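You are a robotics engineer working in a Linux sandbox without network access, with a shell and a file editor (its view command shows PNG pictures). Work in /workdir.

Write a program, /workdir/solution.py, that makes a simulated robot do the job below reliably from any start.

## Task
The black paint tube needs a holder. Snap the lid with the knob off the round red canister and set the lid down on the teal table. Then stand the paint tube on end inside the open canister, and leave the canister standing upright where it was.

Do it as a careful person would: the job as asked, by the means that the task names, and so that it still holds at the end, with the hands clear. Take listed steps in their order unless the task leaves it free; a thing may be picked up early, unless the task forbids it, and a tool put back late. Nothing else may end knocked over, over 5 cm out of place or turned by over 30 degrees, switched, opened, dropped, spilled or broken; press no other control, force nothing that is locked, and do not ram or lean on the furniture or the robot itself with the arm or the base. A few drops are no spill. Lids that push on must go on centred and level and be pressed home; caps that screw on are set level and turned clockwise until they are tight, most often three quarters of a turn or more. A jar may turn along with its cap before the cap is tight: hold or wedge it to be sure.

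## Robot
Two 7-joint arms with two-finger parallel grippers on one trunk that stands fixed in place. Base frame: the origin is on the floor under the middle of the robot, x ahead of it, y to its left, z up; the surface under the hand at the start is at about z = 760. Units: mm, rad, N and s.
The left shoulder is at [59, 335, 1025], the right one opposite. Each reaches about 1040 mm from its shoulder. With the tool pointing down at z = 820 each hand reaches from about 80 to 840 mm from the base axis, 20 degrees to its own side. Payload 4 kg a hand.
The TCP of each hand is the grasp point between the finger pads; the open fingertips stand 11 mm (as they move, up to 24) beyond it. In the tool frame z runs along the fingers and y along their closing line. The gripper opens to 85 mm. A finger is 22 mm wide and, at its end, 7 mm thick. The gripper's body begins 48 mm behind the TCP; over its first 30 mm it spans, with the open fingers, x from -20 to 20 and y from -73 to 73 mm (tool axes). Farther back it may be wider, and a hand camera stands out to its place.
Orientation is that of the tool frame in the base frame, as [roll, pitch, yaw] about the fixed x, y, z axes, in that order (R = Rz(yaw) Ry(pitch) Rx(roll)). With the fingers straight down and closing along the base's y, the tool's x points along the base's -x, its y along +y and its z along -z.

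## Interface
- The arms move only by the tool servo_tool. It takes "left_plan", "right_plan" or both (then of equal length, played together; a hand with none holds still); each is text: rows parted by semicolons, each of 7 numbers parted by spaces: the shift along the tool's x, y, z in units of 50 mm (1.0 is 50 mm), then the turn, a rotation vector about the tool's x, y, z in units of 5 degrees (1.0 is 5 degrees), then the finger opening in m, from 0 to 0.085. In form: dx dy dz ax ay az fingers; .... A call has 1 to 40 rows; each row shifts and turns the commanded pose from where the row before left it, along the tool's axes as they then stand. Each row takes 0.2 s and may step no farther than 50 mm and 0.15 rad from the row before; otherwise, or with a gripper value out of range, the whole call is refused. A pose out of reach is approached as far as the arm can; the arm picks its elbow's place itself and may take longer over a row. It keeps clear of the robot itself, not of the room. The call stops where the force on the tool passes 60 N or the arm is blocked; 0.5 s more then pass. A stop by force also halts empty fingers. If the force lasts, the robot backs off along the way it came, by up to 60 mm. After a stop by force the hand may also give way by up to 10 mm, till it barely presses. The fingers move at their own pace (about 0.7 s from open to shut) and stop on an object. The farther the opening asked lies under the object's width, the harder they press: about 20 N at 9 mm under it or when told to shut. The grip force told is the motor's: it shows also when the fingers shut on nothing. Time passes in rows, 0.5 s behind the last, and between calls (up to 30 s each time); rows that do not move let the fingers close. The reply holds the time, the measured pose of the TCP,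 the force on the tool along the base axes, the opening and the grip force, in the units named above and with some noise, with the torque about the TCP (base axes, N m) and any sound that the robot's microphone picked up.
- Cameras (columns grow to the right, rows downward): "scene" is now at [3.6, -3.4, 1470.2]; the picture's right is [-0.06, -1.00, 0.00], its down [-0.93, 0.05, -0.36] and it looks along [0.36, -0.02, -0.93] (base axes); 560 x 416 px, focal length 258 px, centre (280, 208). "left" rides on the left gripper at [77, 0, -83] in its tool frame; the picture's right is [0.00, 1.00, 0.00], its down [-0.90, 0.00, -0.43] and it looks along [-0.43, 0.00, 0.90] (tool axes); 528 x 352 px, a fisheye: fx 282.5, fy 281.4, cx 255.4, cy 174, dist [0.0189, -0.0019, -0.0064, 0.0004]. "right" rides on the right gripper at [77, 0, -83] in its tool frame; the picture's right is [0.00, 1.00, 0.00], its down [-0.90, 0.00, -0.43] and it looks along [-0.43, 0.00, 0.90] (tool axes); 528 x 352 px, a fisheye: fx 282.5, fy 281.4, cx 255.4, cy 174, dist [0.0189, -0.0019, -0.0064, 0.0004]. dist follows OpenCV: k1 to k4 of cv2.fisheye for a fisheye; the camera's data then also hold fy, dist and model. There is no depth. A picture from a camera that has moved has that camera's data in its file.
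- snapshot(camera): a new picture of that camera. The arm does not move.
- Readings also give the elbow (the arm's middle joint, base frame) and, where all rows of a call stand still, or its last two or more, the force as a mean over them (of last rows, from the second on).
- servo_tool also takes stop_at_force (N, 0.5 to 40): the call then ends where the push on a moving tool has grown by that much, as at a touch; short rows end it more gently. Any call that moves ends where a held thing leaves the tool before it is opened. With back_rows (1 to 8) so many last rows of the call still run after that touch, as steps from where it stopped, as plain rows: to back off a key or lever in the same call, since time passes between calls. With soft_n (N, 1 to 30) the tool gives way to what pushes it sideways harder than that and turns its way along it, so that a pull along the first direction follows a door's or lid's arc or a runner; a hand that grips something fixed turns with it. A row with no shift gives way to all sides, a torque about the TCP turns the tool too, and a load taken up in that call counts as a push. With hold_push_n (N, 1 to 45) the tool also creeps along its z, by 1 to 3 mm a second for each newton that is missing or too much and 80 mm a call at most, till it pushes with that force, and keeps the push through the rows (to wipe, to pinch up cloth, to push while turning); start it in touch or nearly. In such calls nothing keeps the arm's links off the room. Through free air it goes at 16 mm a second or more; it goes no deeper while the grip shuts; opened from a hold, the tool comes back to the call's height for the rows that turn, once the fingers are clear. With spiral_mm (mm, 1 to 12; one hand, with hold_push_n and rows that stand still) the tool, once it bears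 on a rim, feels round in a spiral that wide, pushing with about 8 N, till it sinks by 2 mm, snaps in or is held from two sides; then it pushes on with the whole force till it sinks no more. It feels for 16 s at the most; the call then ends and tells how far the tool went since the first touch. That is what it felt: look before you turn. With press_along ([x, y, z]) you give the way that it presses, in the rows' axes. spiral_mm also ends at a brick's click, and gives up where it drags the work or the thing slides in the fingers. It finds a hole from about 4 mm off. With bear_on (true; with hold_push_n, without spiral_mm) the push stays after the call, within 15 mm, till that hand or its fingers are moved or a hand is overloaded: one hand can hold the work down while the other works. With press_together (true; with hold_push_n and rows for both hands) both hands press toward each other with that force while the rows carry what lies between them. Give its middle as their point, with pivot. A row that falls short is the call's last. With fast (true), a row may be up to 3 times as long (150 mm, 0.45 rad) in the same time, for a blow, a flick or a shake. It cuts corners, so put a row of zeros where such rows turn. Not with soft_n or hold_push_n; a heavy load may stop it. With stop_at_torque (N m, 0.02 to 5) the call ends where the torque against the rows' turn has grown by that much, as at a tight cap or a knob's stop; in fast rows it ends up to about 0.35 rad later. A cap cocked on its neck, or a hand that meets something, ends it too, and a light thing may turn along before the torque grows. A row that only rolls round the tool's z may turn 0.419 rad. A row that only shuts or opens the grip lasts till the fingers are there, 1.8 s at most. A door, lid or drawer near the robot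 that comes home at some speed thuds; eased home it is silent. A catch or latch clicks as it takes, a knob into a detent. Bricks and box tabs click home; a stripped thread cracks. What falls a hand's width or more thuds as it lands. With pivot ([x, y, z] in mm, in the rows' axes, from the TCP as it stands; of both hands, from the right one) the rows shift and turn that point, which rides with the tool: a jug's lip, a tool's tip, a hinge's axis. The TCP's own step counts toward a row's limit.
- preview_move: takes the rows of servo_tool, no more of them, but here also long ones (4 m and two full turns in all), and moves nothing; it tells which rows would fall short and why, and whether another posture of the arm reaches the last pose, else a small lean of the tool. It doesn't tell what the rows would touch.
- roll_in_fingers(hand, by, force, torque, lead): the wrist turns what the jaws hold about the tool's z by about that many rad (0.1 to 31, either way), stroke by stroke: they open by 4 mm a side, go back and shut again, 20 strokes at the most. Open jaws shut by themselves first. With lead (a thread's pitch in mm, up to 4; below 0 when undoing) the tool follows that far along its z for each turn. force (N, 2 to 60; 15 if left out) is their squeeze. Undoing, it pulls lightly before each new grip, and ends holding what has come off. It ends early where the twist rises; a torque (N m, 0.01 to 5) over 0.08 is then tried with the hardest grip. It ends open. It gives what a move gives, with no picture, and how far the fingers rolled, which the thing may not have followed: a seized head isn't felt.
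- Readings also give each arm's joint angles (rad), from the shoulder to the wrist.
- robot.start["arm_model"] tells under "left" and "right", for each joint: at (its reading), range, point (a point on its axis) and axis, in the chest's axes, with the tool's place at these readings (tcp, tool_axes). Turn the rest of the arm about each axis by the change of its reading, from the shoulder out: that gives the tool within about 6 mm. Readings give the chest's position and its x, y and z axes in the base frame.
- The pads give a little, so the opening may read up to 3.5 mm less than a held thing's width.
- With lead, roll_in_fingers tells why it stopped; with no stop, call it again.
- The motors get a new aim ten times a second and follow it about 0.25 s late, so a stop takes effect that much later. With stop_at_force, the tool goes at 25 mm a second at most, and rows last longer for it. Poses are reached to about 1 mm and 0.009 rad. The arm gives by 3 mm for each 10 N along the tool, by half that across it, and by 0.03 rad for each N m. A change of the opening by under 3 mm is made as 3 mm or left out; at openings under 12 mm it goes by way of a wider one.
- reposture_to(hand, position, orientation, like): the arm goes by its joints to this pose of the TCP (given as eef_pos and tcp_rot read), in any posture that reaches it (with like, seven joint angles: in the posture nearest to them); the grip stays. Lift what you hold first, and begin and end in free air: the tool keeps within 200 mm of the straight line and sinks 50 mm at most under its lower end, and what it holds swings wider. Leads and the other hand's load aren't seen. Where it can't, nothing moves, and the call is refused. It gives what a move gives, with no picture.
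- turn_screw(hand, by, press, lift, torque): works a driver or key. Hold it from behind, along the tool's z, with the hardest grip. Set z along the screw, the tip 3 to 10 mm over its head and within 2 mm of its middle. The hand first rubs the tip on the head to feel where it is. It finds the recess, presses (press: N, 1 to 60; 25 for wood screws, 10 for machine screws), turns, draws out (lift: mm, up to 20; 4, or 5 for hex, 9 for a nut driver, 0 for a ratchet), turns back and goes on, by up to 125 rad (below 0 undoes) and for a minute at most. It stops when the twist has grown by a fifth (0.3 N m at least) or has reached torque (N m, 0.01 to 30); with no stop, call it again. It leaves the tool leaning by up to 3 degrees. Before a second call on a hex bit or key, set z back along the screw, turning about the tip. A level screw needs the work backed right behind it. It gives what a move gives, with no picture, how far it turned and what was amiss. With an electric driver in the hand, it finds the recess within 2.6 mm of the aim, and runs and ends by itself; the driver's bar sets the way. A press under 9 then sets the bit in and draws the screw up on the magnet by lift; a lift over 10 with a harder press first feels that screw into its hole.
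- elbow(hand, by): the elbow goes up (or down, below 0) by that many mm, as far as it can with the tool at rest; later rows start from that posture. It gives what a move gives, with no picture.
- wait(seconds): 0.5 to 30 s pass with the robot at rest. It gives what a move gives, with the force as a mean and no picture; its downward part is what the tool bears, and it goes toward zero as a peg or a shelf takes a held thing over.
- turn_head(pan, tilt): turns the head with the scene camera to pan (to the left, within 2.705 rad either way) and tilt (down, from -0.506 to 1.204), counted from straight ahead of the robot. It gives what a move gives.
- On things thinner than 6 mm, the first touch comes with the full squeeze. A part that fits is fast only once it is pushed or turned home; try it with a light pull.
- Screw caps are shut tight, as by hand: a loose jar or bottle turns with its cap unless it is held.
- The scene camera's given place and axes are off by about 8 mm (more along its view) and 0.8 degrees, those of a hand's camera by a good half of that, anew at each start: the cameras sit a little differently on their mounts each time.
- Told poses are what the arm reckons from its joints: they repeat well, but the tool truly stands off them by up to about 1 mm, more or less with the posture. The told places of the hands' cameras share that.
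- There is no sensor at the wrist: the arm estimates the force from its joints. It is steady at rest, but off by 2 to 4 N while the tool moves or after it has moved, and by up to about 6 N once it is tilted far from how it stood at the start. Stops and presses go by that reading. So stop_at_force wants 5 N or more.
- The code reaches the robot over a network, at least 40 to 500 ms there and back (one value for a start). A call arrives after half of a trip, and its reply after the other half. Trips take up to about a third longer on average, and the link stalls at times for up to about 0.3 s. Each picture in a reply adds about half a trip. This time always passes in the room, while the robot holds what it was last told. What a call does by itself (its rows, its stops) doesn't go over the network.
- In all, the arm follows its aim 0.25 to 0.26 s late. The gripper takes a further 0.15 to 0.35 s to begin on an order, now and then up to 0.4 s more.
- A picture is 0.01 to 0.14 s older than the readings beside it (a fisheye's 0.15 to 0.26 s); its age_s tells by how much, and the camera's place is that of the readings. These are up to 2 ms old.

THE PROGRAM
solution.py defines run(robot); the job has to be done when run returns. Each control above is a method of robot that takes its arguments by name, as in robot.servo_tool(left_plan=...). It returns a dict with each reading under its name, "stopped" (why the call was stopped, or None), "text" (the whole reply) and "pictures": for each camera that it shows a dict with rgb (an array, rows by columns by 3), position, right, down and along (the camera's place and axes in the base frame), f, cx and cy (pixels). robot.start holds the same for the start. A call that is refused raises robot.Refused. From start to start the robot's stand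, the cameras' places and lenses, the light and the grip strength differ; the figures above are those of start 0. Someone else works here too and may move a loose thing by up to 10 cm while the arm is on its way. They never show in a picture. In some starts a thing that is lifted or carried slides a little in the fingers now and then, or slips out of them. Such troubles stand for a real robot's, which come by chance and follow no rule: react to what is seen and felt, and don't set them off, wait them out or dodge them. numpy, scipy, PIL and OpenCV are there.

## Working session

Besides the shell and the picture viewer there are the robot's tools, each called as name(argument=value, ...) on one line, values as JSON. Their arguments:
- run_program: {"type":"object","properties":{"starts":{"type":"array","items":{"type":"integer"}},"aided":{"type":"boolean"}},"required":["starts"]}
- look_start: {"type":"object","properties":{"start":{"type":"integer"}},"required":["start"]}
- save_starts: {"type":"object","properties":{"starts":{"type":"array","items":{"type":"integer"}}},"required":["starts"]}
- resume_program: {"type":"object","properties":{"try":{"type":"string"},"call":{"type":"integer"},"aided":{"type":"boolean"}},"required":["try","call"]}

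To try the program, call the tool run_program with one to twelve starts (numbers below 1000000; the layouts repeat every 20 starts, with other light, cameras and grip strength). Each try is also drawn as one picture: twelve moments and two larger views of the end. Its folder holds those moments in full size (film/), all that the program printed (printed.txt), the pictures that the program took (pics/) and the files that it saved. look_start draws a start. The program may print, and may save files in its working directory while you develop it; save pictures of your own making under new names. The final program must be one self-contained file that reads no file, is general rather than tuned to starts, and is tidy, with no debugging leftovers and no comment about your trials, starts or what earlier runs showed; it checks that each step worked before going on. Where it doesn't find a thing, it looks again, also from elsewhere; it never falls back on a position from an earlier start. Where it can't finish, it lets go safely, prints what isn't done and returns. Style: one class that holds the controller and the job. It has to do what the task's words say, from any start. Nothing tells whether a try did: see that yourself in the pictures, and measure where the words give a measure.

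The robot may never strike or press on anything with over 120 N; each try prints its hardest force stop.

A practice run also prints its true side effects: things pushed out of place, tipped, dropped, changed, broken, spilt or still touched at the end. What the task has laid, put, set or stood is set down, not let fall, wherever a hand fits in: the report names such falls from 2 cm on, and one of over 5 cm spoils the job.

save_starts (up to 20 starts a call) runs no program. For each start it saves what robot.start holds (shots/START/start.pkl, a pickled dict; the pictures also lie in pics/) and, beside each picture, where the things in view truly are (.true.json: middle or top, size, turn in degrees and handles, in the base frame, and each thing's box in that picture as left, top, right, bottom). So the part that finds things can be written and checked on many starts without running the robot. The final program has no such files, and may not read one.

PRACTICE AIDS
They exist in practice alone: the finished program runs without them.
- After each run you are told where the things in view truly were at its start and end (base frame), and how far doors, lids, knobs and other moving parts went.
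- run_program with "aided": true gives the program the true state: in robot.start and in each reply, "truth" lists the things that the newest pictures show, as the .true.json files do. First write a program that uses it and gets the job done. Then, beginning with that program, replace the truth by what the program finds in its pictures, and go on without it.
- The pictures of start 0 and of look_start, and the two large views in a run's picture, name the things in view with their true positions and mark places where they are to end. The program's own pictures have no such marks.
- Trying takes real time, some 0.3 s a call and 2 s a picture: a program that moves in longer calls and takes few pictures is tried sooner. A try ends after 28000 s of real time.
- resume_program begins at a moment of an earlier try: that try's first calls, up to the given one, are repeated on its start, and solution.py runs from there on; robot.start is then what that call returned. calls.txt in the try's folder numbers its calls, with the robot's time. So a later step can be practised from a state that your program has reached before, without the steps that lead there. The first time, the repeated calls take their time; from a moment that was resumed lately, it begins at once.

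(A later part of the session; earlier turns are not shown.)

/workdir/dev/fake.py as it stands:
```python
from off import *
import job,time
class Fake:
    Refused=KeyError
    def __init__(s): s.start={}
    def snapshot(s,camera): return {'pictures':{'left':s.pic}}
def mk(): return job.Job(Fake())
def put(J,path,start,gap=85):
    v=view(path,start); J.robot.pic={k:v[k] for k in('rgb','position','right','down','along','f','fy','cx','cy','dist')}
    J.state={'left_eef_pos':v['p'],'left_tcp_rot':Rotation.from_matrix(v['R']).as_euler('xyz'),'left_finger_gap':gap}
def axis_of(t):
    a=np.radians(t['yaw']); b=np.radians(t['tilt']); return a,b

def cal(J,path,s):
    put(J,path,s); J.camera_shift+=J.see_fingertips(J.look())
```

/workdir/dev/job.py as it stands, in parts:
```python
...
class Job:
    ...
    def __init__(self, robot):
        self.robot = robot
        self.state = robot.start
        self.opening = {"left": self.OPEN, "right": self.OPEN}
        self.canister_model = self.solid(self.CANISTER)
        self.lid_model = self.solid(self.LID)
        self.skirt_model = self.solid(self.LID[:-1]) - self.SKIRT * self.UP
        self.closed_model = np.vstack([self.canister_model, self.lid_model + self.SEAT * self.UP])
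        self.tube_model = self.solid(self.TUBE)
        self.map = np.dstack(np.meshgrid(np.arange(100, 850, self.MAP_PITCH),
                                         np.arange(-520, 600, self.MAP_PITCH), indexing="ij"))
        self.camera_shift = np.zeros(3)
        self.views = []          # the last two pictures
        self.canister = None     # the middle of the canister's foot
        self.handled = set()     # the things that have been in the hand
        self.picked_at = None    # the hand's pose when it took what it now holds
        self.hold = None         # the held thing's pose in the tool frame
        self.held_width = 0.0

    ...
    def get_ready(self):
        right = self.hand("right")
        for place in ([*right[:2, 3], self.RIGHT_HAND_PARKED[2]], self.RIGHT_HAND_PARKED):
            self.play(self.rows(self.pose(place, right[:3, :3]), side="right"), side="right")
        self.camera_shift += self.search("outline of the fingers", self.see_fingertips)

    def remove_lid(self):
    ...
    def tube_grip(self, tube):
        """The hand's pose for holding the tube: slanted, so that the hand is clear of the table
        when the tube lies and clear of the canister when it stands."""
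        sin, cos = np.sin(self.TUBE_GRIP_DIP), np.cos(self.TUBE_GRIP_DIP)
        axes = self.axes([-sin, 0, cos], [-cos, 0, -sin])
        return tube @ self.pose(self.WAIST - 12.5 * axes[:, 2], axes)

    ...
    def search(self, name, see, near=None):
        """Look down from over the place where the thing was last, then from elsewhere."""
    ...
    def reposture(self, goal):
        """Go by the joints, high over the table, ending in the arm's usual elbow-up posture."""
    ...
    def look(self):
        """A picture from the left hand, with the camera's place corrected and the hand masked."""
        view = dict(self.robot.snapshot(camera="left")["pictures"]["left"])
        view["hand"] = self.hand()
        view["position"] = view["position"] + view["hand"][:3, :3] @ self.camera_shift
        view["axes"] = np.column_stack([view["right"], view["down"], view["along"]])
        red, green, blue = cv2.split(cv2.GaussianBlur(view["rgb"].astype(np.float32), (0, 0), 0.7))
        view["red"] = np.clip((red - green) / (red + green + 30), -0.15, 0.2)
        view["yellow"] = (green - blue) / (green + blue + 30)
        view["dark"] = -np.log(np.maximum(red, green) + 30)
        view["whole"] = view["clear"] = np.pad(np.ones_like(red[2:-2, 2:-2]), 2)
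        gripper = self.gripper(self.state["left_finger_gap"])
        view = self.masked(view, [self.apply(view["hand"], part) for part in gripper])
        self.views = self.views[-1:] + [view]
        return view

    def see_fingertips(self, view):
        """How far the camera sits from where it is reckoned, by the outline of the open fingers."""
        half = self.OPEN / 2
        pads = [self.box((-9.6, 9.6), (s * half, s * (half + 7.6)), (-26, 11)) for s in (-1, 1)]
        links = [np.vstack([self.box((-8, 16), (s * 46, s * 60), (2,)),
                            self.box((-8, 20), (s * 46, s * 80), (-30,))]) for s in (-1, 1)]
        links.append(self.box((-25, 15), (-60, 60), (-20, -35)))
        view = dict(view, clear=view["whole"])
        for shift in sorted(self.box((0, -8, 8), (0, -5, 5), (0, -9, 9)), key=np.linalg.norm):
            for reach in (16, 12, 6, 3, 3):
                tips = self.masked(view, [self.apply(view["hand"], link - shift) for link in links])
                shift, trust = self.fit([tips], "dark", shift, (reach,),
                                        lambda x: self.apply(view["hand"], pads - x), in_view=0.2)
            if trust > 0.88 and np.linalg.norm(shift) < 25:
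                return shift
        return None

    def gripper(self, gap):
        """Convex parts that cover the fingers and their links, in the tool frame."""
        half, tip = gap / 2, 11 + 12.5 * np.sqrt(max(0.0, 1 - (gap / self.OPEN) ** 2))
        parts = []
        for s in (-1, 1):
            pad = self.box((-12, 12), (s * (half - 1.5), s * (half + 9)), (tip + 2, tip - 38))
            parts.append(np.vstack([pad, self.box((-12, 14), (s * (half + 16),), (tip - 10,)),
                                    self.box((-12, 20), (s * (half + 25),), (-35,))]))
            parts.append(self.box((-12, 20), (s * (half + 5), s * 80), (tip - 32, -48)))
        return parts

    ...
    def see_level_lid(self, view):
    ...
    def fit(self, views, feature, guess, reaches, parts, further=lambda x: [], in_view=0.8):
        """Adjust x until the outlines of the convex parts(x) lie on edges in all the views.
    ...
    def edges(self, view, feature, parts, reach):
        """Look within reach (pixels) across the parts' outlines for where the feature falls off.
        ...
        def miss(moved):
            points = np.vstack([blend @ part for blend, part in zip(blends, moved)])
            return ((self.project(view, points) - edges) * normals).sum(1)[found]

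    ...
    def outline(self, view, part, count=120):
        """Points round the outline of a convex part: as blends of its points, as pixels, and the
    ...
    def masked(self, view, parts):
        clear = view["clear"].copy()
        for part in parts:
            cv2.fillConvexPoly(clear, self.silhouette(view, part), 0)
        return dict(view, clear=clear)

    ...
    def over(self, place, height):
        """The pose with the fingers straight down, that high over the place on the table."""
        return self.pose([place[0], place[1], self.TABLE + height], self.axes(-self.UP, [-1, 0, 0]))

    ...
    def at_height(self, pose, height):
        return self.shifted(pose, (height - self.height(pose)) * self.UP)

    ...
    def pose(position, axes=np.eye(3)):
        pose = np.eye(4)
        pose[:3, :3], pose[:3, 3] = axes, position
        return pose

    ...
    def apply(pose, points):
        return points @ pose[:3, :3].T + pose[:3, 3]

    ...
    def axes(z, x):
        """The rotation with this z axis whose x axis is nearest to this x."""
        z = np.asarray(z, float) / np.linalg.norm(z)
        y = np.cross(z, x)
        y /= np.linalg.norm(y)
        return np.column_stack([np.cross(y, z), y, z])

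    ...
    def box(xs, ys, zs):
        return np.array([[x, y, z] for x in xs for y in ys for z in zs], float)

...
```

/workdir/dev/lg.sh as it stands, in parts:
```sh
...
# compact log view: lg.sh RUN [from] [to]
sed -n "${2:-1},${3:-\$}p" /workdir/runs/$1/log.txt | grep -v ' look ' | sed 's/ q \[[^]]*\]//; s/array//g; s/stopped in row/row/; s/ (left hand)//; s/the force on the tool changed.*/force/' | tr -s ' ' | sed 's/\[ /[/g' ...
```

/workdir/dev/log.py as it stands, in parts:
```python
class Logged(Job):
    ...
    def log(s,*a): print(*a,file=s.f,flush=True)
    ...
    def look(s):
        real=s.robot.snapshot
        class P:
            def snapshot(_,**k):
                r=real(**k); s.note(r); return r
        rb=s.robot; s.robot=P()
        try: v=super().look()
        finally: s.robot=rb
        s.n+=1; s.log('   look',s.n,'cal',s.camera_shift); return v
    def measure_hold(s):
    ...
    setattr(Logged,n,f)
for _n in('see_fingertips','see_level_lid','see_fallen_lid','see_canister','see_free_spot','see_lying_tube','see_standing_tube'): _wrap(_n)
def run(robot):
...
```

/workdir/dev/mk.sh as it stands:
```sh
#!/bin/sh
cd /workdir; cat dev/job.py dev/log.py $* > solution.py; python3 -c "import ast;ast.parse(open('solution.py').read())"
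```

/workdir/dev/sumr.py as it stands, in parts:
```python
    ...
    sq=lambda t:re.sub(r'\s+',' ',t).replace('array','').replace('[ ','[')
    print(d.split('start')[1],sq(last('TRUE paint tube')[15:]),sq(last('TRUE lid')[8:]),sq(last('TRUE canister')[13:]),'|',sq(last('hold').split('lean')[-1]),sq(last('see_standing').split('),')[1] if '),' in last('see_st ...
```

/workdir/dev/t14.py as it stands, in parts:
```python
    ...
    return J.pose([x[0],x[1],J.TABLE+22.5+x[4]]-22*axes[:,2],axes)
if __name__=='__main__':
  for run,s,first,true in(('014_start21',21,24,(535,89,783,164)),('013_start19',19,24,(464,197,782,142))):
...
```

View /workdir/v/a.png

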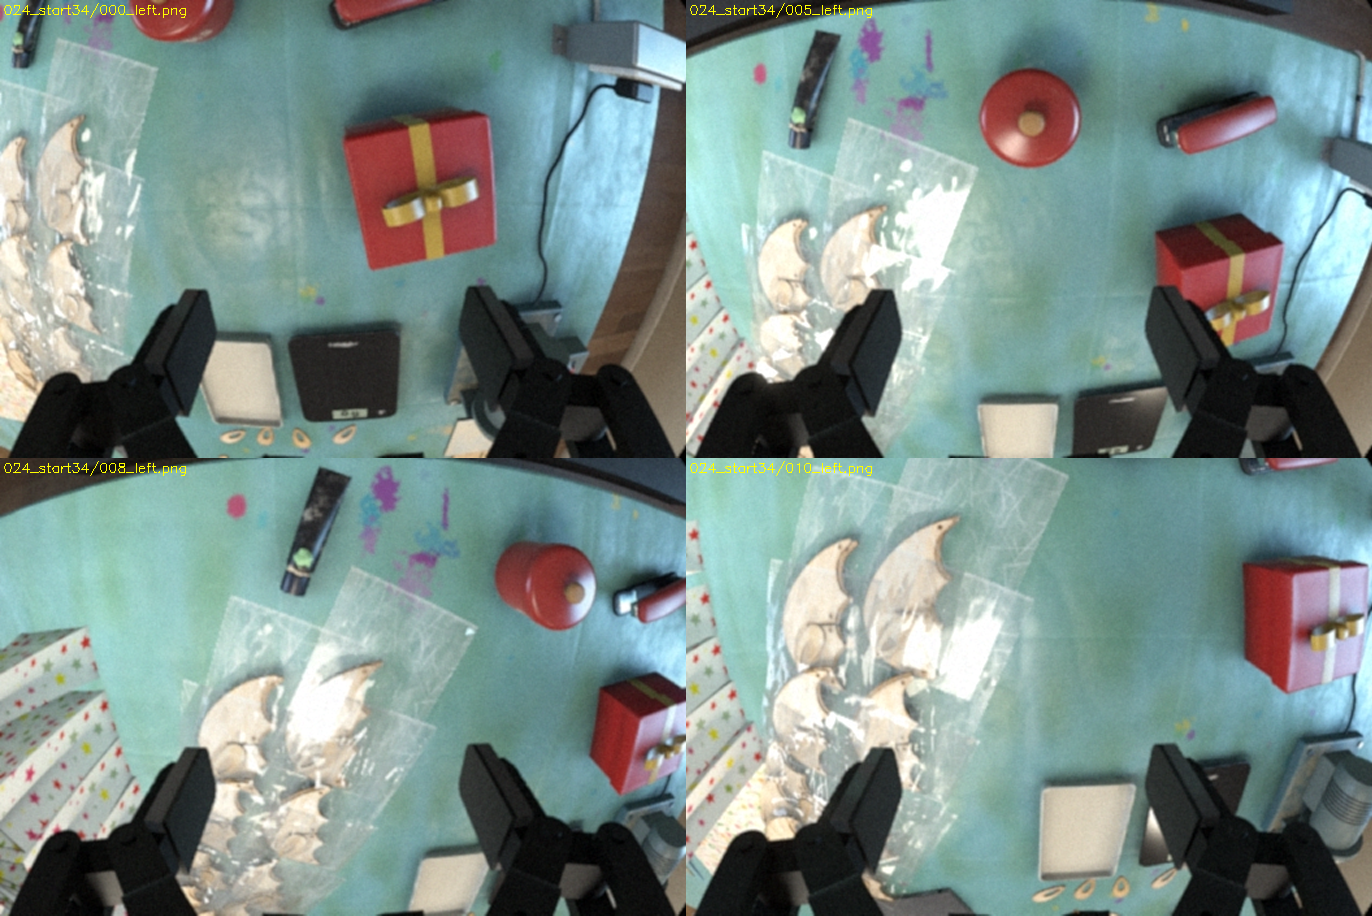

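View /workdir/runs/024_start35/film.png

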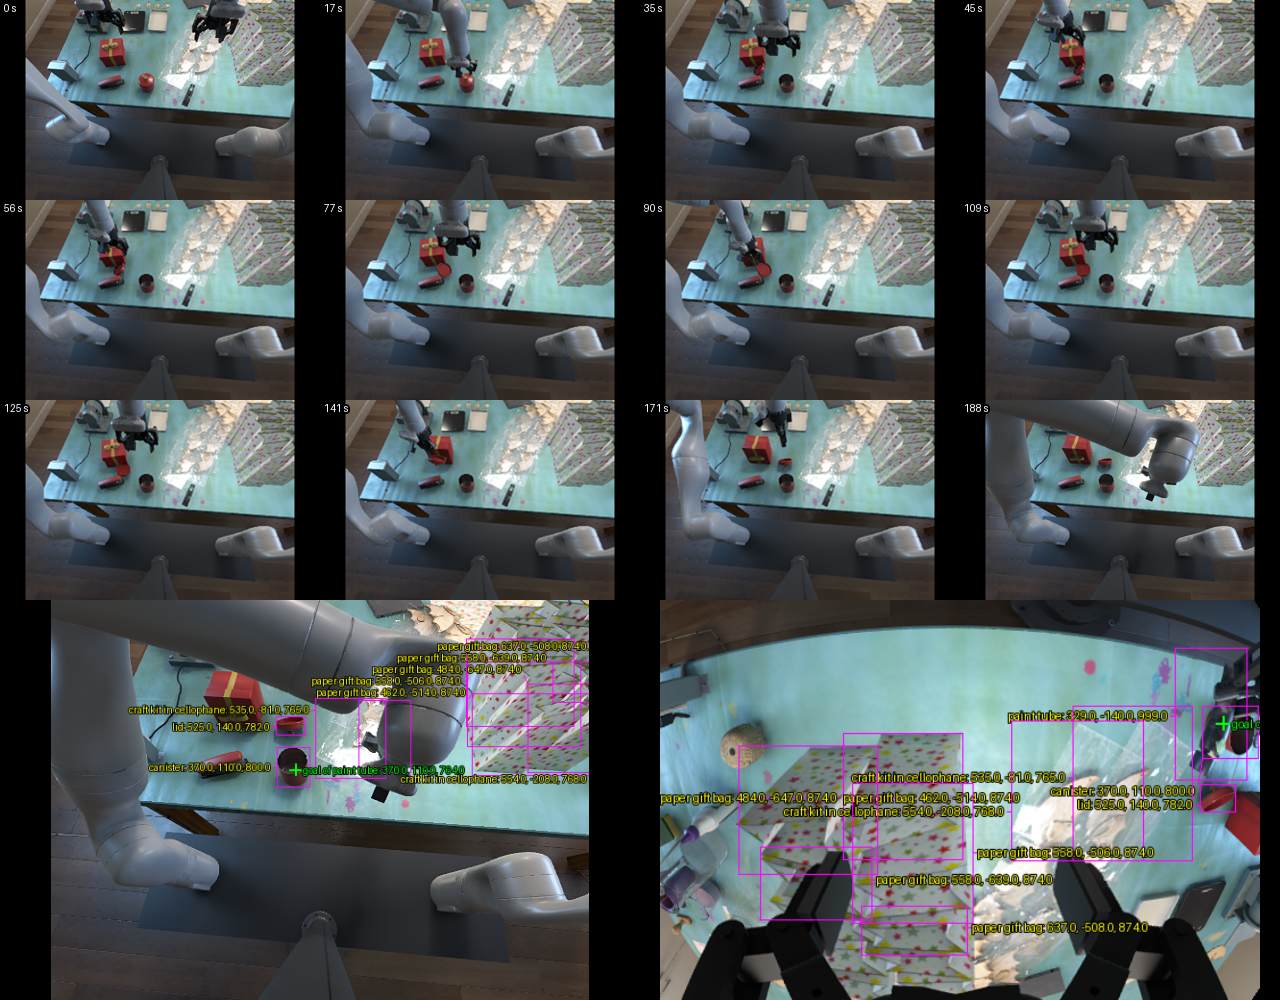

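```bash
cd /workdir; cat dev/off.py | head -50; cat > dev/t17.py <<'E'
from fake import *
import sys
def allfits(J,view):
    self=J
    half = self.OPEN / 2
    pads = [self.box((-9.6, 9.6), (s * half, s * (half + 7.6)), (-26, 11)) for s in (-1, 1)]
    links = [np.vstack([self.box((-8, 16), (s * 46, s * 60), (2,)),
                        self.box((-8, 20), (s * 46, s * 80), (-30,))]) for s in (-1, 1)]
    links.append(self.box((-25, 15), (-60, 60), (-20, -35)))
    view = dict(view, clear=view["whole"]); out=[]
    for shift in sorted(self.box((0, -8, 8), (0, -5, 5), (0, -9, 9)), key=np.linalg.norm)[:7]:
        for reach in (16, 12, 6, 3, 3):
            tips = self.masked(view, [self.apply(view["hand"], link - shift) for link in links])
            shift, trust = self.fit([tips], "dark", shift, (reach,),
                                    lambda x: self.apply(view["hand"], pads - x), in_view=0.2)
        out.append((trust,shift,tips,pads))
    return out
if __name__=='__main__':
  ims=[]
  for p in sorted(glob.glob('runs/024_start34/pics/*_left.png')):
    J=mk(); put(J,p,34); v=J.look(); o=allfits(J,v)
    print(p,*['%.2f %s'%(t,x.round(1)) for t,x,_,_ in o[:4]],sep=' | ')
    t,x,tips,pads=max(o,key=lambda r:r[0])
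    im=cv2.resize(v['rgb'][:,:,::-1],None,fx=4,fy=4,interpolation=cv2.INTER_CUBIC); im=(255*(im/255.)**0.6).astype(np.uint8)
    parts=J.apply(v['hand'],pads-x); miss,found,vis=J.edges(tips,'dark',parts,3)
    px=np.vstack([J.outline(v,q)[1] for q in parts]); m=np.full(len(px),99.); m[found]=miss(parts)
    for u,a,b in zip(px,vis,m):
        if a: cv2.circle(im,tuple(np.round((u+.5)*4-.5).astype(int).tolist()),2,(0,255,0) if abs(b)<1.5 else (0,0,255),-1)
    ims.append(np.hstack([im[840:1340,420:760],im[840:1340,1360:1700]]))
  cv2.imwrite('v/a.png',np.vstack([np.hstack(ims[0:2]),np.hstack(ims[2:4])]))
E
python3 dev/t17.py
```

```text
import numpy as np, cv2, json, pickle, glob, os, sys
sys.path.insert(0,'/workdir/dev')
from vis import *
import cam
np.set_printoptions(precision=1,suppress=True,linewidth=170)
def mount(start,h='left'):
    D=pickle.load(open(f'/workdir/shots/{start}/start.pkl','rb')); c=D['pictures'][h]
    R=Rotation.from_euler('xyz',D[h+'_tcp_rot']).as_matrix(); A=np.column_stack([c['right'],c['down'],c['along']])
    return R.T@(np.array(c['position'])-D[h+'_eef_pos']),R.T@A
def view(path,start,h='left'):
    c=cam.load(path); c['axes']=np.column_stack([c['right'],c['down'],c['along']])
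    if h!='scene':
        t,A=mount(start,h); c['R']=c['axes']@A.T; c['p']=c['position']-c['R']@t
    c['clear']=np.ones(c['rgb'].shape[:2],np.float32); c['clear'][:2]=0; c['clear'][-2:]=0; c['clear'][:,:2]=0; c['clear'][:,-2:]=0
    return c
def draw(v,d,sc=2):
    im=cv2.resize(v['rgb'][:,:,::-1],None,fx=sc,fy=sc,interpolation=cv2.INTER_CUBIC)
    if 'uv' in d:
      for u,e,k,s in zip(d['uv'],d['edge'],d['use'],d['seen']):
        if s: cv2.circle(im,tuple(np.round((u+.5)*sc-.5).astype(int).tolist()),1,(0,255,255),-1)
        if k: cv2.circle(im,tuple(np.round((e+.5)*sc-.5).astype(int).tolist()),1,(255,0,255),-1)
    return im
def truths(run):
    out={}
    pics=sorted(p for p in glob.glob(run+'/pics/*.png') if not os.path.basename(p).startswith('000'))
    for i,p in enumerate(pics):
        r=pickle.load(open(f'{run}/{i+1}.pkl','rb')); out[os.path.basename(p)]=r
    return out
def pads(gap=85):
    return [box((-9.6,9.6),(s*gap/2,s*(gap/2+7.6)),(-26,11)) for s in(-1,1)]
def blank(v,m,clouds):
    for c in clouds: cv2.fillConvexPoly(m,np.round(outline(v,c@v['R'].T+v['p'],60)[1]).astype(np.int32),0)
def calib(v,dbg=None):
    f=darkness(v['rgb'])
    shape=lambda x:[(c-x)@v['R'].T+v['p'] for c in pads()]
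    x=np.zeros(3)
    for reach in(24,12,6,3,3):
        clear=v['clear'].copy()
        blank(v,clear,[np.vstack([box((-8,16),(s*46,s*60),(2,)),box((-8,20),(s*46,s*80),(-30,))])-x for s in(-1,1)]+[box((-25,15),(-60,60),(-20,-35))-x])
        x,q,seen=fit(v,f,shape,x,reach=(reach,),least=0.2,clear=clear,dbg=dbg,count=100)
    return x,q
def hand(gap):
    tip=11+12.5*np.sqrt(max(0,1-(gap/85)**2)); g=gap/2
    return [np.vstack([box((-12,12),(s*(g-1.5),s*(g+9)),(tip+2,tip-38)),box((-12,14),(s*(g+16),),(tip-10,)),box((-12,20),(s*(g+25),),(-35,))]) for s in(-1,1)]+[box((-12,20),(s*(g+5),s*80),(tip-32,-48)) for s in(-1,1)]
_C={}
def cview(run,name,s,gap=85,h='left'):
    if (s,h) not in _C:
        _C[s,h]=calib(view(f'/workdir/shots/{s}/pics/000_{h}.png',s,h))[0] if h=='right' else calib(view(sorted(glob.glob(run+'/pics/0[0-9][1-9]_left.png'))[1],s))[0]
    v=view(f'{run}/pics/{name}',s,h); v['position']=v['position']+v['R']@_C[s,h]
    blank(v,v['clear'],hand(gap)); return v
runs/024_start34/pics/000_left.png | 0.92 [-0.7 -0.8  0.8] | 0.92 [-0.7 -0.8  0.8] | 0.92 [-0.7 -0.8  0.8] | 0.92 [-0.7 -0.8  0.8]
runs/024_start34/pics/005_left.png | 0.84 [-1.  -0.8  0.9] | 0.84 [-1.  -0.8  0.9] | 0.84 [-1.  -0.8  0.9] | 0.84 [-1.  -0.8  0.9]
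runs/024_start34/pics/008_left.png | 0.84 [-1.  -0.8  0.9] | 0.84 [-1.  -0.8  0.9] | 0.84 [-1.  -0.8  0.9] | 0.84 [-1.  -0.8  0.9]
runs/024_start34/pics/010_left.png | 0.84 [-0.9 -0.8  0.9] | 0.84 [-0.9 -0.8  0.9] | 0.84 [-0.9 -0.8  0.9] | 0.84 [-0.9 -0.8  0.9]
runs/024_start34/pics/013_left.png | 0.83 [-1.  -0.9  0.9] | 0.85 [-1.  -0.9  0.8] | 0.85 [-1.  -0.9  0.8] | 0.85 [-0.9 -0.9  0.8]
runs/024_start34/pics/015_left.png | 0.85 [-0.8 -0.8  0.8] | 0.83 [-0.9 -0.8  0.8] | 0.83 [-0.9 -0.8  0.8] | 0.83 [-0.9 -0.8  0.8]
```

View /workdir/v/a.png

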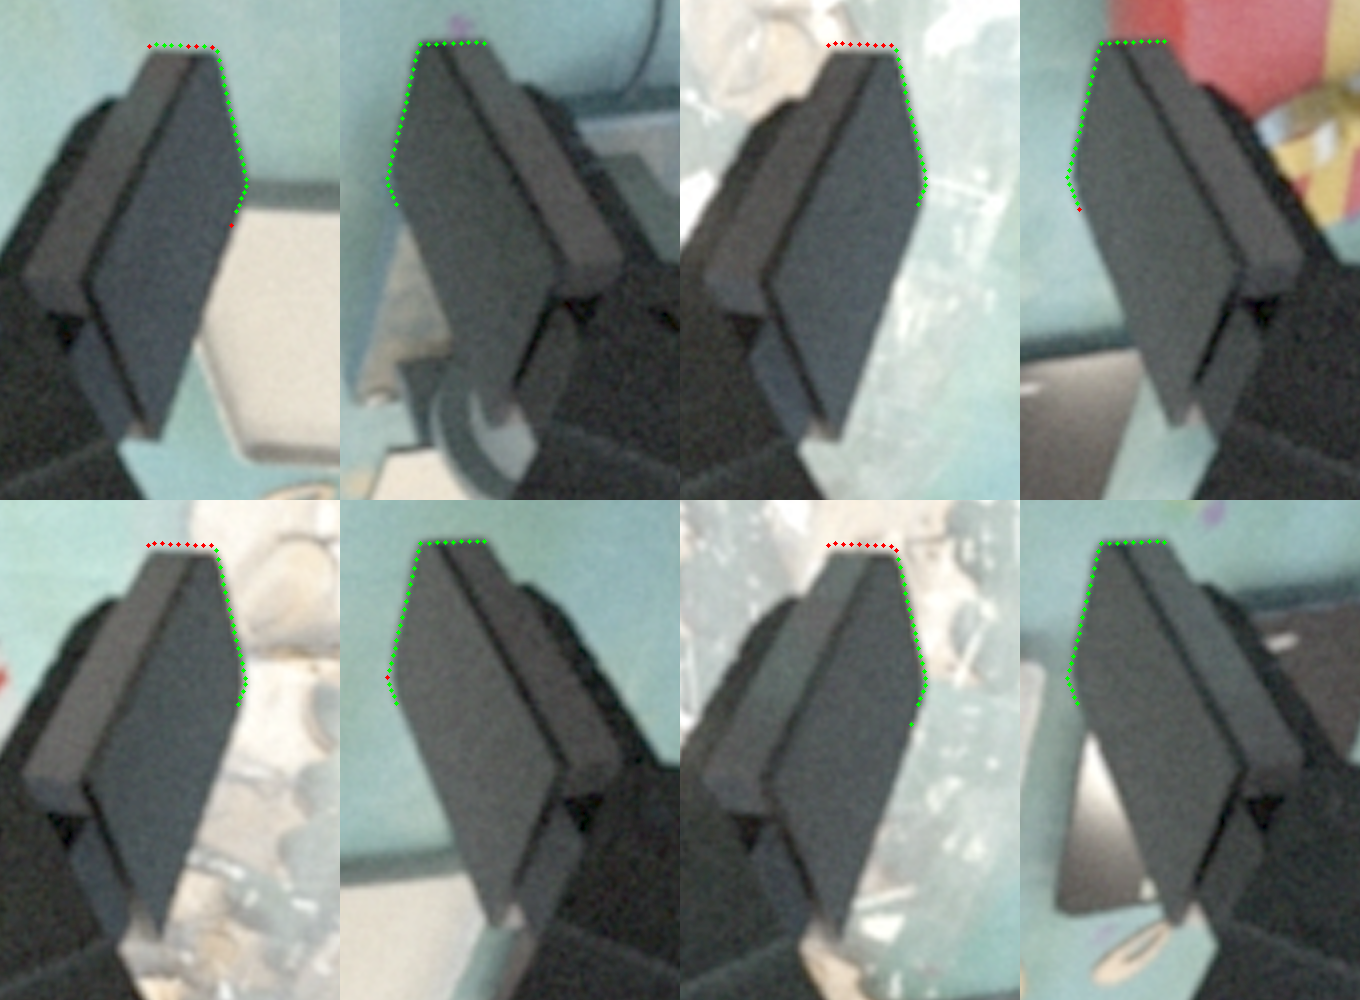

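```bash
cd /workdir; cp dev/job.py dev/job_v2.py; python3 - <<'E'
s=open('dev/job.py').read()
s=s.replace('''        self.camera_shift = np.zeros(3)
''','''        self.mount = np.eye(4)   # takes the hand camera, in the tool frame, to where it truly sits
''')
s=s.replace('''        self.camera_shift += self.search("outline of the fingers", self.see_fingertips)
''','''        self.mount = self.search("outline of the fingers", self.see_fingertips)
''')
s=s.replace('''        view["position"] = view["position"] + view["hand"][:3, :3] @ self.camera_shift
        view["axes"] = np.column_stack([view["right"], view["down"], view["along"]])
''','''        told = self.pose(view["position"], np.transpose([view[k] for k in ("right", "down", "along")]))
        camera = view["hand"] @ self.mount @ np.linalg.inv(view["hand"]) @ told
        view["position"], view["axes"] = camera[:3, 3], camera[:3, :3]
''')
a=s.index('    def see_fingertips'); b=s.index('    def gripper')
s=s[:a]+'''    def see_fingertips(self, view):
        """The camera's shift, and its roll about the line to the TCP, by the open fingers."""
        half = self.OPEN / 2
        pads = [self.box((-9.6, 9.6), (s * half, s * (half + 7.6)), (-26, 11)) for s in (-1, 1)]
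        links = [np.vstack([self.box((-8, 16), (s * 46, s * 60), (2,)),
                            self.box((-8, 20), (s * 46, s * 80), (-30,))]) for s in (-1, 1)]
        links.append(self.box((-25, 15), (-60, 60), (-20, -35)))
        view = dict(view, clear=view["whole"])
        line = self.apply(np.linalg.inv(view["hand"]), view["position"])

        def mount(x):
            roll = np.radians(x[3]) * line / np.linalg.norm(line)
            return self.pose(x[:3], Rotation.from_rotvec(roll).as_matrix())

        def seen(x, parts):
            return [self.apply(view["hand"] @ np.linalg.inv(mount(x)), part) for part in parts]

        for shift in sorted(self.box((0, -8, 8), (0, -5, 5), (0, -9, 9)), key=np.linalg.norm):
            x = np.append(shift, 0)
            for reach in (16, 12, 6, 3, 3):
                x, trust = self.fit([self.masked(view, seen(x, links))], "dark", x, (reach,),
                                    lambda x: seen(x, pads), lambda x: x[3:], in_view=0.2)
            if trust > 0.88 and np.linalg.norm(x[:3]) < 25 and abs(x[3]) < 3:
                return mount(x)
        return None

'''+s[b:]
open('dev/job.py','w').write(s)
s=open('dev/fake.py').read().replace("J.camera_shift+=J.see_fingertips(J.look())","J.mount=J.see_fingertips(J.look())"); open('dev/fake.py','w').write(s)
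s=open('dev/log.py').read().replace("'cal',s.camera_shift","'cal',s.mount[:3,3]").replace("for _n in('see_fingertips',","for _n in("); open('dev/log.py','w').write(s)
E
cat > dev/t13.py <<'E'
from fake import *
import job_v2
o=[];t0=time.time()
def par(m): return None if m is None else np.r_[m[:3,3],np.degrees(Rotation.from_matrix(m[:3,:3]).as_rotvec()@[.68,0,-.73])]
class T(job.Job):
    def fit(s,*a,**k):
        r=super().fit(*a,**k); s.tr=r[1]; s.nf=getattr(s,'nf',0)+1; return r
rows=[]
for s in range(40):
    J=T(Fake()); put(J,f'shots/{s}/pics/000_left.png',s); x=par(J.see_fingertips(J.look())); o.append(x)
    rows.append((s,x,J.tr,J.nf//5))
A=np.array([x for x in o if x is not None]); print(len(A),A.mean(0).round(2).tolist(),A.std(0).round(2).tolist(),np.abs(A).max(0),time.time()-t0)
print('trust',sorted(round(r[2],2) for r in rows)[:12],'tries',[(r[0],r[3]) for r in rows if r[3]>1])
# far/near errors of the lid with both calibrations
E=[]
for run in sorted(glob.glob('runs/02[0-4]_start*')+glob.glob('runs/01[4-9]_start*')):
    s=int(run.split('start')[1]); P=sorted(glob.glob(run+'/pics/*_left.png'))
    if len(P)<5 or not P[1].endswith('005_left.png') or any(e[0]==s for e in E): continue
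    l=open(run+'/log.txt').read()
    if 'TRUE canister' not in l: continue
    c=np.array(l.split('TRUE canister [')[1].split(']')[0].split(),float)[:2]
    r=[s]
    for K in(job_v2.Job,T):
        J=K(Fake()); put(J,P[1],s); x=J.see_fingertips(J.look())
        if x is None: r+= [np.nan]*4; continue
        if K is T: J.mount=x; tr=J.tr
        else: J.camera_shift+=x
        for p in(P[2],P[4]):
            put(J,p,s); L=J.see_level_lid(J.look()); r+=list(L[:2,3]-c) if L is not None else [np.nan]*2
    E.append(r+[tr])
E=np.array(E); print(len(E),np.sqrt(np.nanmean(E[:,1:9]**2,0)).round(2).tolist(),np.nanmax(np.abs(E[:,1:9]),0),np.isnan(E).sum(0),np.sort(E[:,9])[:6].round(2).tolist())
E
python3 dev/t13.py
```

```text
38 [0.31, 0.53, 1.71, -0.02] [3.59, 2.56, 4.42, 0.29] [ 8.6  5.6 10.5  0.7] 4.810668706893921
trust [np.float64(0.63), np.float64(0.79), np.float64(0.92), np.float64(0.92), np.float64(0.94), np.float64(0.94), np.float64(0.94), np.float64(0.95), np.float64(0.95), np.float64(0.96), np.float64(0.97), np.float64(0.98)] tries [(1, 3), (4, 5), (7, 27), (18, 27)]
17 [1.09, 1.83, 0.54, 0.79, 1.14, 1.63, 0.54, 0.78] [3.1 5.4 1.2 1.5 3.1 4.4 1.3 1.5] [0 1 1 2 2 1 1 3 3 0] [0.91, 0.91, 0.92, 0.94, 0.95, 0.97]
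```

```bash
cd /workdir; cat > dev/t18.py <<'E'
from fake import *
class T(job.Job):
    def fit(s,views,f,x,reach,*a,**k):
        r=super().fit(views,f,x,reach,*a,**k); s.n=getattr(s,'n',0)+1
        if s.n%5==0: s.all.append(r); return r[0],0.0
        return r
from multiprocessing import Pool
def one(a):
    p,s=a
    J=T(Fake()); J.all=[]; put(J,p,s); J.see_fingertips(J.look())
    return s,p,J.all
A=[(f'shots/{s}/pics/000_left.png',s) for s in range(40)]
seen=set()
for run in sorted(glob.glob('runs/02[0-4]_start*')+glob.glob('runs/01[3-9]_start*')):
    s=int(run.split('start')[1]); p=run+'/pics/005_left.png'
    if s not in seen and os.path.exists(p): seen.add(s); A.append((p,s))
R=Pool(4).map(one,A)
best={}
for s,p,al in R:
    x,t=max(al,key=lambda r:r[1])
    if s not in best or t>best[s][1]: best[s]=(x,t)
good=[];bad=[]
for s,p,al in R:
    g=[t for x,t in al if np.linalg.norm((x-best[s][0])[:3])<1.5]; b=[(round(t,2),s,p[:4],(x-best[s][0]).round(1).tolist()) for x,t in al if np.linalg.norm((x-best[s][0])[:3])>=1.5]
    good.append((round(max(g+[0]),2),s,p[:4])); bad+=sorted(b)[-1:]
print([(float(a),b,c) for a,b,c in sorted(good)[:12]]); 
for b in sorted(bad)[::-1][:10]: print(b)
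E
nproc; python3 dev/t18.py; sed -i 's/^E=np.array(E); /print([np.round(e,1).tolist() for e in E if np.isnan(e).any()]); E=np.array(E); /' dev/t13.py;  python3 dev/t13.py | tail -2
```

```text
2
[(0.0, 18, 'shot'), (0.75, 7, 'shot'), (0.85, 32, 'runs'), (0.92, 17, 'shot'), (0.92, 30, 'shot'), (0.93, 21, 'runs'), (0.93, 24, 'runs'), (0.93, 29, 'runs'), (0.94, 31, 'shot'), (0.94, 38, 'shot'), (0.94, 39, 'shot'), (0.95, 16, 'shot')]
(np.float64(0.8), 32, 'runs', [-2.0, -0.3, -0.2, -2.1])
(np.float64(0.8), 18, 'shot', [-1.8, -0.2, -0.8, -2.0])
(np.float64(0.76), 27, 'runs', [0.3, 0.3, 1.6, -1.3])
(np.float64(0.74), 36, 'shot', [0.3, 0.2, 1.5, -1.3])
(np.float64(0.74), 22, 'runs', [-5.3, -2.2, -0.6, -5.8])
(np.float64(0.73), 24, 'runs', [0.1, -0.1, 1.5, 1.2])
(np.float64(0.72), 9, 'shot', [-0.0, 0.4, 2.3, -1.7])
(np.float64(0.71), 19, 'shot', [0.1, 0.6, 2.9, -2.0])
(np.float64(0.71), 19, 'runs', [0.3, 0.4, 2.2, -1.7])
(np.float64(0.71), 7, 'shot', [5.5, 2.9, -5.4, 1.3])
[[23.0, -0.0, -1.9, nan, nan, -0.0, -1.7, nan, nan, 1.0], [32.0, -1.1, -5.4, 0.8, -0.9, nan, nan, nan, nan, 1.0], [34.0, nan, nan, nan, nan, 1.7, -4.4, nan, nan, 1.0]]
17 [1.09, 1.83, 0.54, 0.79, 1.14, 1.63, 0.54, 0.78] [3.1 5.4 1.2 1.5 3.1 4.4 1.3 1.5] [0 1 1 2 2 1 1 3 3 0] [0.91, 0.91, 0.92, 0.94, 0.95, 0.97]
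```

```bash
cd /workdir; cat > dev/t17.py <<'E'
from fake import *
class T(job.Job):
    def fit(s,views,f,x,reach,parts,*a,**k):
        r=super().fit(views,f,x,reach,parts,*a,**k); s.n=getattr(s,'n',0)+1
        if s.n%5==0: s.all.append((r[1],r[0],views[0],parts(r[0]))); return r[0],0.0
        return r
ims=[]
for p,s in(('runs/024_start32/pics/005_left.png',32),('runs/024_start32/pics/007_left.png',32),('shots/7/pics/000_left.png',7),('shots/18/pics/000_left.png',18)):
    J=T(Fake()); J.all=[]; put(J,p,s); v=J.look(); J.see_fingertips(v)
    t,x,tips,parts=max(J.all,key=lambda r:r[0]); print(p,t,x)
    im=cv2.resize(v['rgb'][:,:,::-1],None,fx=3,fy=3,interpolation=cv2.INTER_CUBIC); im=(255*(im/255.)**0.6).astype(np.uint8)
    miss,found,vis=J.edges(tips,'dark',parts,3)
    px=np.vstack([J.outline(v,q)[1] for q in parts]); m=np.full(len(px),99.); m[found]=miss(parts)
    for u,a,b in zip(px,vis,m):
        if a: cv2.circle(im,tuple(np.round((u+.5)*3-.5).astype(int).tolist()),1,(0,255,0) if abs(b)<1.5 else (0,0,255),-1)
    ims.append(np.hstack([im[580:940,315:570],im[580:940,1020:1275]]))
cv2.imwrite('v/a.png',np.vstack([np.hstack(ims[0:2]),np.hstack(ims[2:4])]))
E
python3 dev/t17.py
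```

```text
runs/024_start32/pics/005_left.png 0.8507462686567164 [ 4.3 -2.   5.3 -0.4]
runs/024_start32/pics/007_left.png 1.0 [ 4.2 -1.9  5.3 -0.4]
shots/7/pics/000_left.png 0.7538461538461538 [-2.7  0.5  7.   0.2]
shots/18/pics/000_left.png 0.7971014492753623 [ 0.7  3.4  8.8 -2.1]
```

View /workdir/v/a.png

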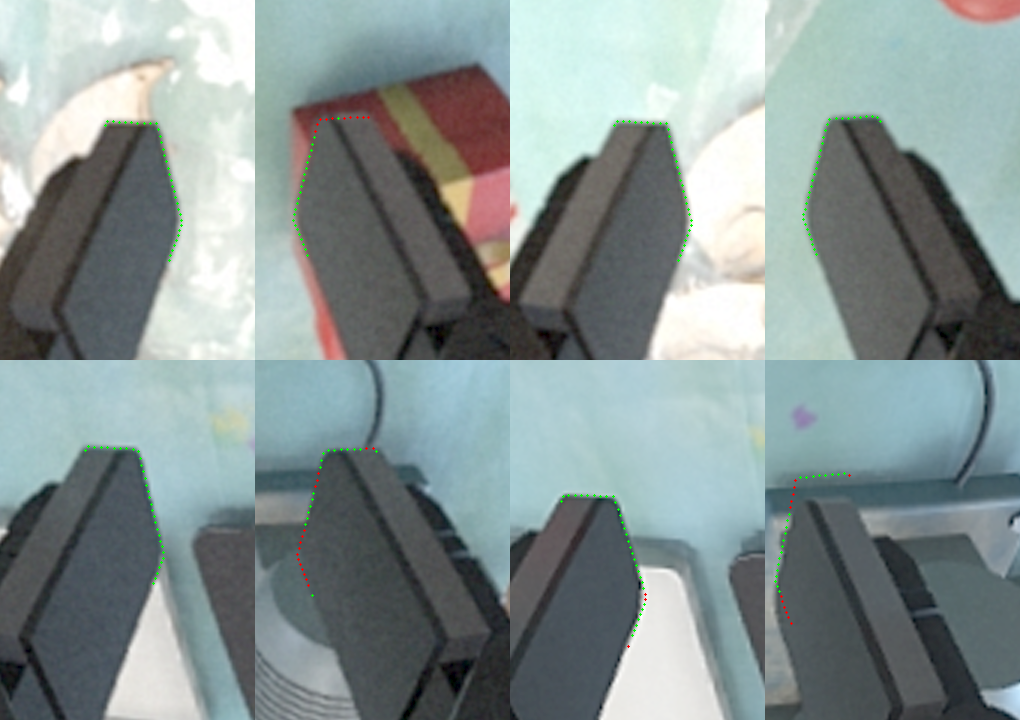

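```bash
cd /workdir; sed -i 's/and abs(x\[3\]) < 3:/and abs(x[3]) < 1.5:/' dev/job.py; cat dev/kin.py; cat > dev/x5.py <<'E'
class X(Logged):
    def run(s):
        s.get_ready()
        for p in ((330,-140),(290,-230),(400,-60)):
          for a in range(-20,340,40):
            new=s.pose([*p,775],s.axes([np.cos(np.radians(a)),np.sin(np.radians(a)),0],s.UP))
            G=s.at_height(s.tube_grip(new),250); res=[]
            angles = Rotation.from_matrix(G[:3, :3]).as_euler("xyz")
            yaw=np.arctan2(-G[1,0],-G[0,0])
            adj=[*s.POSTURE[:6],float((s.POSTURE[6]-yaw+np.pi)%(2*np.pi)-np.pi)]
            for nm,like in (('adj',adj),('nom',s.POSTURE),('none',None)):
                try:
                    s.state = s.robot.reposture_to(hand="left", position=G[:3, 3].tolist(), orientation=angles.tolist(), **({'like':like} if like else {}))
                    s.log(p,a,nm,np.array(s.state['left_joint angles']),np.array(s.state['left_elbow']),s.state['stopped'],'t',s.state['clock'])
                    break
                except s.robot.Refused as e: s.log(p,a,nm,'refused',str(e)[:70])
            try: s.reposture(s.over((350,0),320))
            except Exception as e: s.log('back failed',e)
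    def rep(s,w): pass
def run(robot):
    try: X(robot).run()
    except Exception as e: print('crash',repr(e))
E
sh dev/mk.sh dev/x5.py
```

```text
import numpy as np, pickle
from scipy.spatial.transform import Rotation as Rot
from scipy.optimize import least_squares
D=pickle.load(open('/workdir/shots/0/start.pkl','rb'))
def fk(h,q,full=False):
    m=D['arm_model'][h]; R=np.eye(3); t=np.zeros(3); pts=[]
    for a,p,ax,qi in zip(m['at'],m['point'],m['axis'],q):
        p=np.array(p); ax=np.array(ax); ax=ax/np.linalg.norm(ax)
        pts.append(R@p+t+[0,0,1024.8])
        Ri=Rot.from_rotvec(ax*(qi-a)).as_matrix()
        t=t+R@(p-Ri@p); R=R@Ri
    P=R@np.array(m['tcp'])+t+[0,0,1024.8]; A=R@np.array(m['tool_axes']).T
    return (P,A,pts) if full else (P,A)
def ik(h,p,R,q0,w=0.5):
    m=D['arm_model'][h]; lo,hi=np.array(m['range']).T
    q0=np.clip(q0,lo+1e-3,hi-1e-3)
    def f(q):
        P,A=fk(h,q); return np.r_[P-p,300*Rot.from_matrix(A@R.T).as_rotvec(),w*(q-q0)]
    r=least_squares(f,q0,bounds=(lo,hi)); return r.x,np.linalg.norm(r.fun[:6])
```

run_program(starts=[34], aided=true)

```text
start 34: the program ran to its end; ended at 364 s after 72 calls; force stops 0; side effects: none; picture: runs/025_start34/film.png
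truly, at the start (base frame, mm): canister middle [320.0, 110.0, 800.0], turned 90.0 degrees; paint tube middle [279.0, -140.0, 775.0], turned 160.0 degrees; box lid middle [520.0, 350.0, 857.0], turned 102.0 degrees; craft kit in cellophane middle [485.0, -81.0, 765.0], turned 66.0 degrees; gift box middle [520.0, 350.0, 808.0], turned 102.0 degrees; craft kit in cellophane middle [504.0, -208.0, 768.0], turned 68.0 degrees; lid middle [320.0, 110.0, 848.0], turned 90.0 degrees; stapler arm middle [320.0, 331.0, 801.0], turned to -0.0 degrees (shut 0.0, open 9.0); stapler middle [320.0, 330.0, 776.0], turned 110.0 degrees; craft kit in cellophane middle [641.0, -127.0, 771.0], turned 66.0 degrees; craft kit in cellophane middle [627.0, -270.0, 773.0], turned 75.0 degrees; paper gift bag middle [508.0, -507.0, 874.0]; paper gift bag middle [411.0, -514.0, 874.0]; disc sander plug middle [382.0, 600.0, 845.0], turned 90.0 degrees; paper gift bag middle [587.0, -509.0, 874.0]
truly, at the end (base frame, mm): canister middle [320.0, 110.0, 800.0], turned 90.0 degrees; paint tube middle [279.0, -140.0, 775.0], turned 160.0 degrees; oval tin top [320.0, 110.0, 764.0], turned 90.0 degrees; lid middle [320.0, 110.0, 848.0], turned 90.0 degrees; paper gift bag middle [411.0, -514.0, 874.0]; paper gift bag middle [508.0, -507.0, 874.0]; craft kit in cellophane middle [485.0, -81.0, 765.0], turned 66.0 degrees; paper gift bag middle [434.0, -648.0, 874.0]; paper gift bag middle [587.0, -509.0, 874.0]; paper gift bag middle [508.0, -640.0, 874.0]; craft kit in cellophane middle [504.0, -208.0, 768.0], turned 68.0 degrees; paper gift bag middle [583.0, -643.0, 874.0]; stapler arm middle [320.0, 331.0, 801.0], turned to -0.0 degrees (shut 0.0, open 9.0); paper gift bag middle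 [657.0, -502.0, 874.0]
truly, parts that move: stapler arm turns from 0 (shut) to 9 (open) degrees: -0 at the start, -0 to -0 on the way, -0 at the end
```

```bash
cd /workdir; grep -v -e TRUE -e look runs/025_start34/log.txt | tr -s ' '; cat runs/025_start34/printed.txt
```

```text
(330, -140) -20 adj [ 0.7 0.5 -0.8 1.6 0.8 1.1 1.7] [ 207.1 208. 1400. ] None t 10.7
(330, -140) 20 adj [ 0.9 0.8 -0.9 1.2 1. 1.7 1. ] [ 242.1 108. 1332.9] None t 16.4
(330, -140) 60 adj [ 1.1 0.9 -0.4 0.7 0.6 1.9 0.7] [ 202. 29.1 1282. ] None t 23.7
(330, -140) 100 adj refused it found no way there; nothing moved
(330, -140) 100 nom refused it found no way there; nothing moved
(330, -140) 100 none refused it found no way there; nothing moved
(330, -140) 140 adj refused it found no way there; nothing moved
(330, -140) 140 nom refused it found no way there; nothing moved
(330, -140) 140 none refused it found no way there; nothing moved
(330, -140) 180 adj [ 0.6 1. -0.9 0.7 0.3 1.8 -1.2] [ 354.1 141. 1260. ] None t 40.4
(330, -140) 220 adj [ 0.3 0.8 -0.9 1.2 0.2 1.3 -1.8] [ 339.8 254. 1329.9] None t 61.2
(330, -140) 260 adj [ 0.3 0.5 -0.8 1.6 0. 0.9 -2.3] [ 238. 289.1 1403.8] None t 85.5
(330, -140) 300 adj [-1.3 -0.5 -1.9 1.8 -0.8 0.9 -2.4] [ -16. 138.9 1392.1] None t 111.5
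(290, -230) -20 adj [ 0.9 0.8 -1.1 1.3 1.1 1.4 1.5] [ 245.9 116.1 1336. ] None t 127.3
(290, -230) 20 adj refused it found no way there; nothing moved
(290, -230) 20 nom refused it found no way there; nothing moved
(290, -230) 20 none [ 1.4 0.8 -0.1 0.8 0.5 1.6 1.3] [ 114.1 26. 1311. ] None t 134.5
(290, -230) 60 adj refused it found no way there; nothing moved
(290, -230) 60 nom refused it found no way there; nothing moved
(290, -230) 60 none refused it found no way there; nothing moved
(290, -230) 100 adj refused it found no way there; nothing moved
(290, -230) 100 nom refused it found no way there; nothing moved
(290, -230) 100 none refused it found no way there; nothing moved
(290, -230) 140 adj refused it found no way there; nothing moved
(290, -230) 140 nom refused it found no way there; nothing moved
(290, -230) 140 none refused it found no way there; nothing moved
(290, -230) 180 adj [ 0.9 1.1 -0.5 0.2 0.1 2. -1.2] [ 295.9 32. 1203.8] None t 152.7
(290, -230) 220 adj [ 0.5 0.9 -1. 1. 0.3 1.3 -1.9] [ 338.9 181. 1301.8] None t 174.0
(290, -230) 260 adj [ 0.5 0.6 -0.8 1.5 0.2 0.9 -2.7] [ 265.9 228. 1378. ] None t 199.7
(290, -230) 300 adj [-1.3 -0.6 -2.1 1.6 -0.7 0.9 -2.7] [ -15.9 114.9 1378.9] None t 227.6
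(400, -60) -20 adj [ 0.4 0.4 -0.9 1.8 0.8 1. 1.9] [ 197.9 279. 1419.1] None t 244.3
(400, -60) 20 adj [ 0.6 0.7 -1.1 1.4 1. 1.6 1.1] [ 283. 189.1 1353. ] None t 250.0
(400, -60) 60 adj [ 0.8 0.8 -0.7 1. 0.8 1.8 0.7] [ 270. 109. 1315.1] None t 257.2
(400, -60) 100 adj [1. 1. 0.3 0.5 0. 2.1 0.6] [ 242.1 32.1 1260.2] None t 266.1
(400, -60) 140 adj refused it found no way there; nothing moved
(400, -60) 140 nom refused it found no way there; nothing moved
(400, -60) 140 none refused it found no way there; nothing moved
(400, -60) 180 adj [ 0.5 0.9 -0.4 0.7 -0. 1.9 -0.8] [ 345. 167.1 1288.1] None t 280.9
(400, -60) 220 adj [ 0.1 0.8 -0.9 1.2 0.1 1.4 -1.6] [ 347.1 301.9 1331. ] None t 300.1
(400, -60) 260 adj [ 0.1 0.4 -0.7 1.6 -0.1 1. -2. ] [ 236.1 320.1 1407. ] None t 322.9
(400, -60) 300 adj [ 0.5 0.2 -0.3 1.9 -0.1 0.7 -2.8] [ 134.8 292. 1436.8] None t 349.2
```

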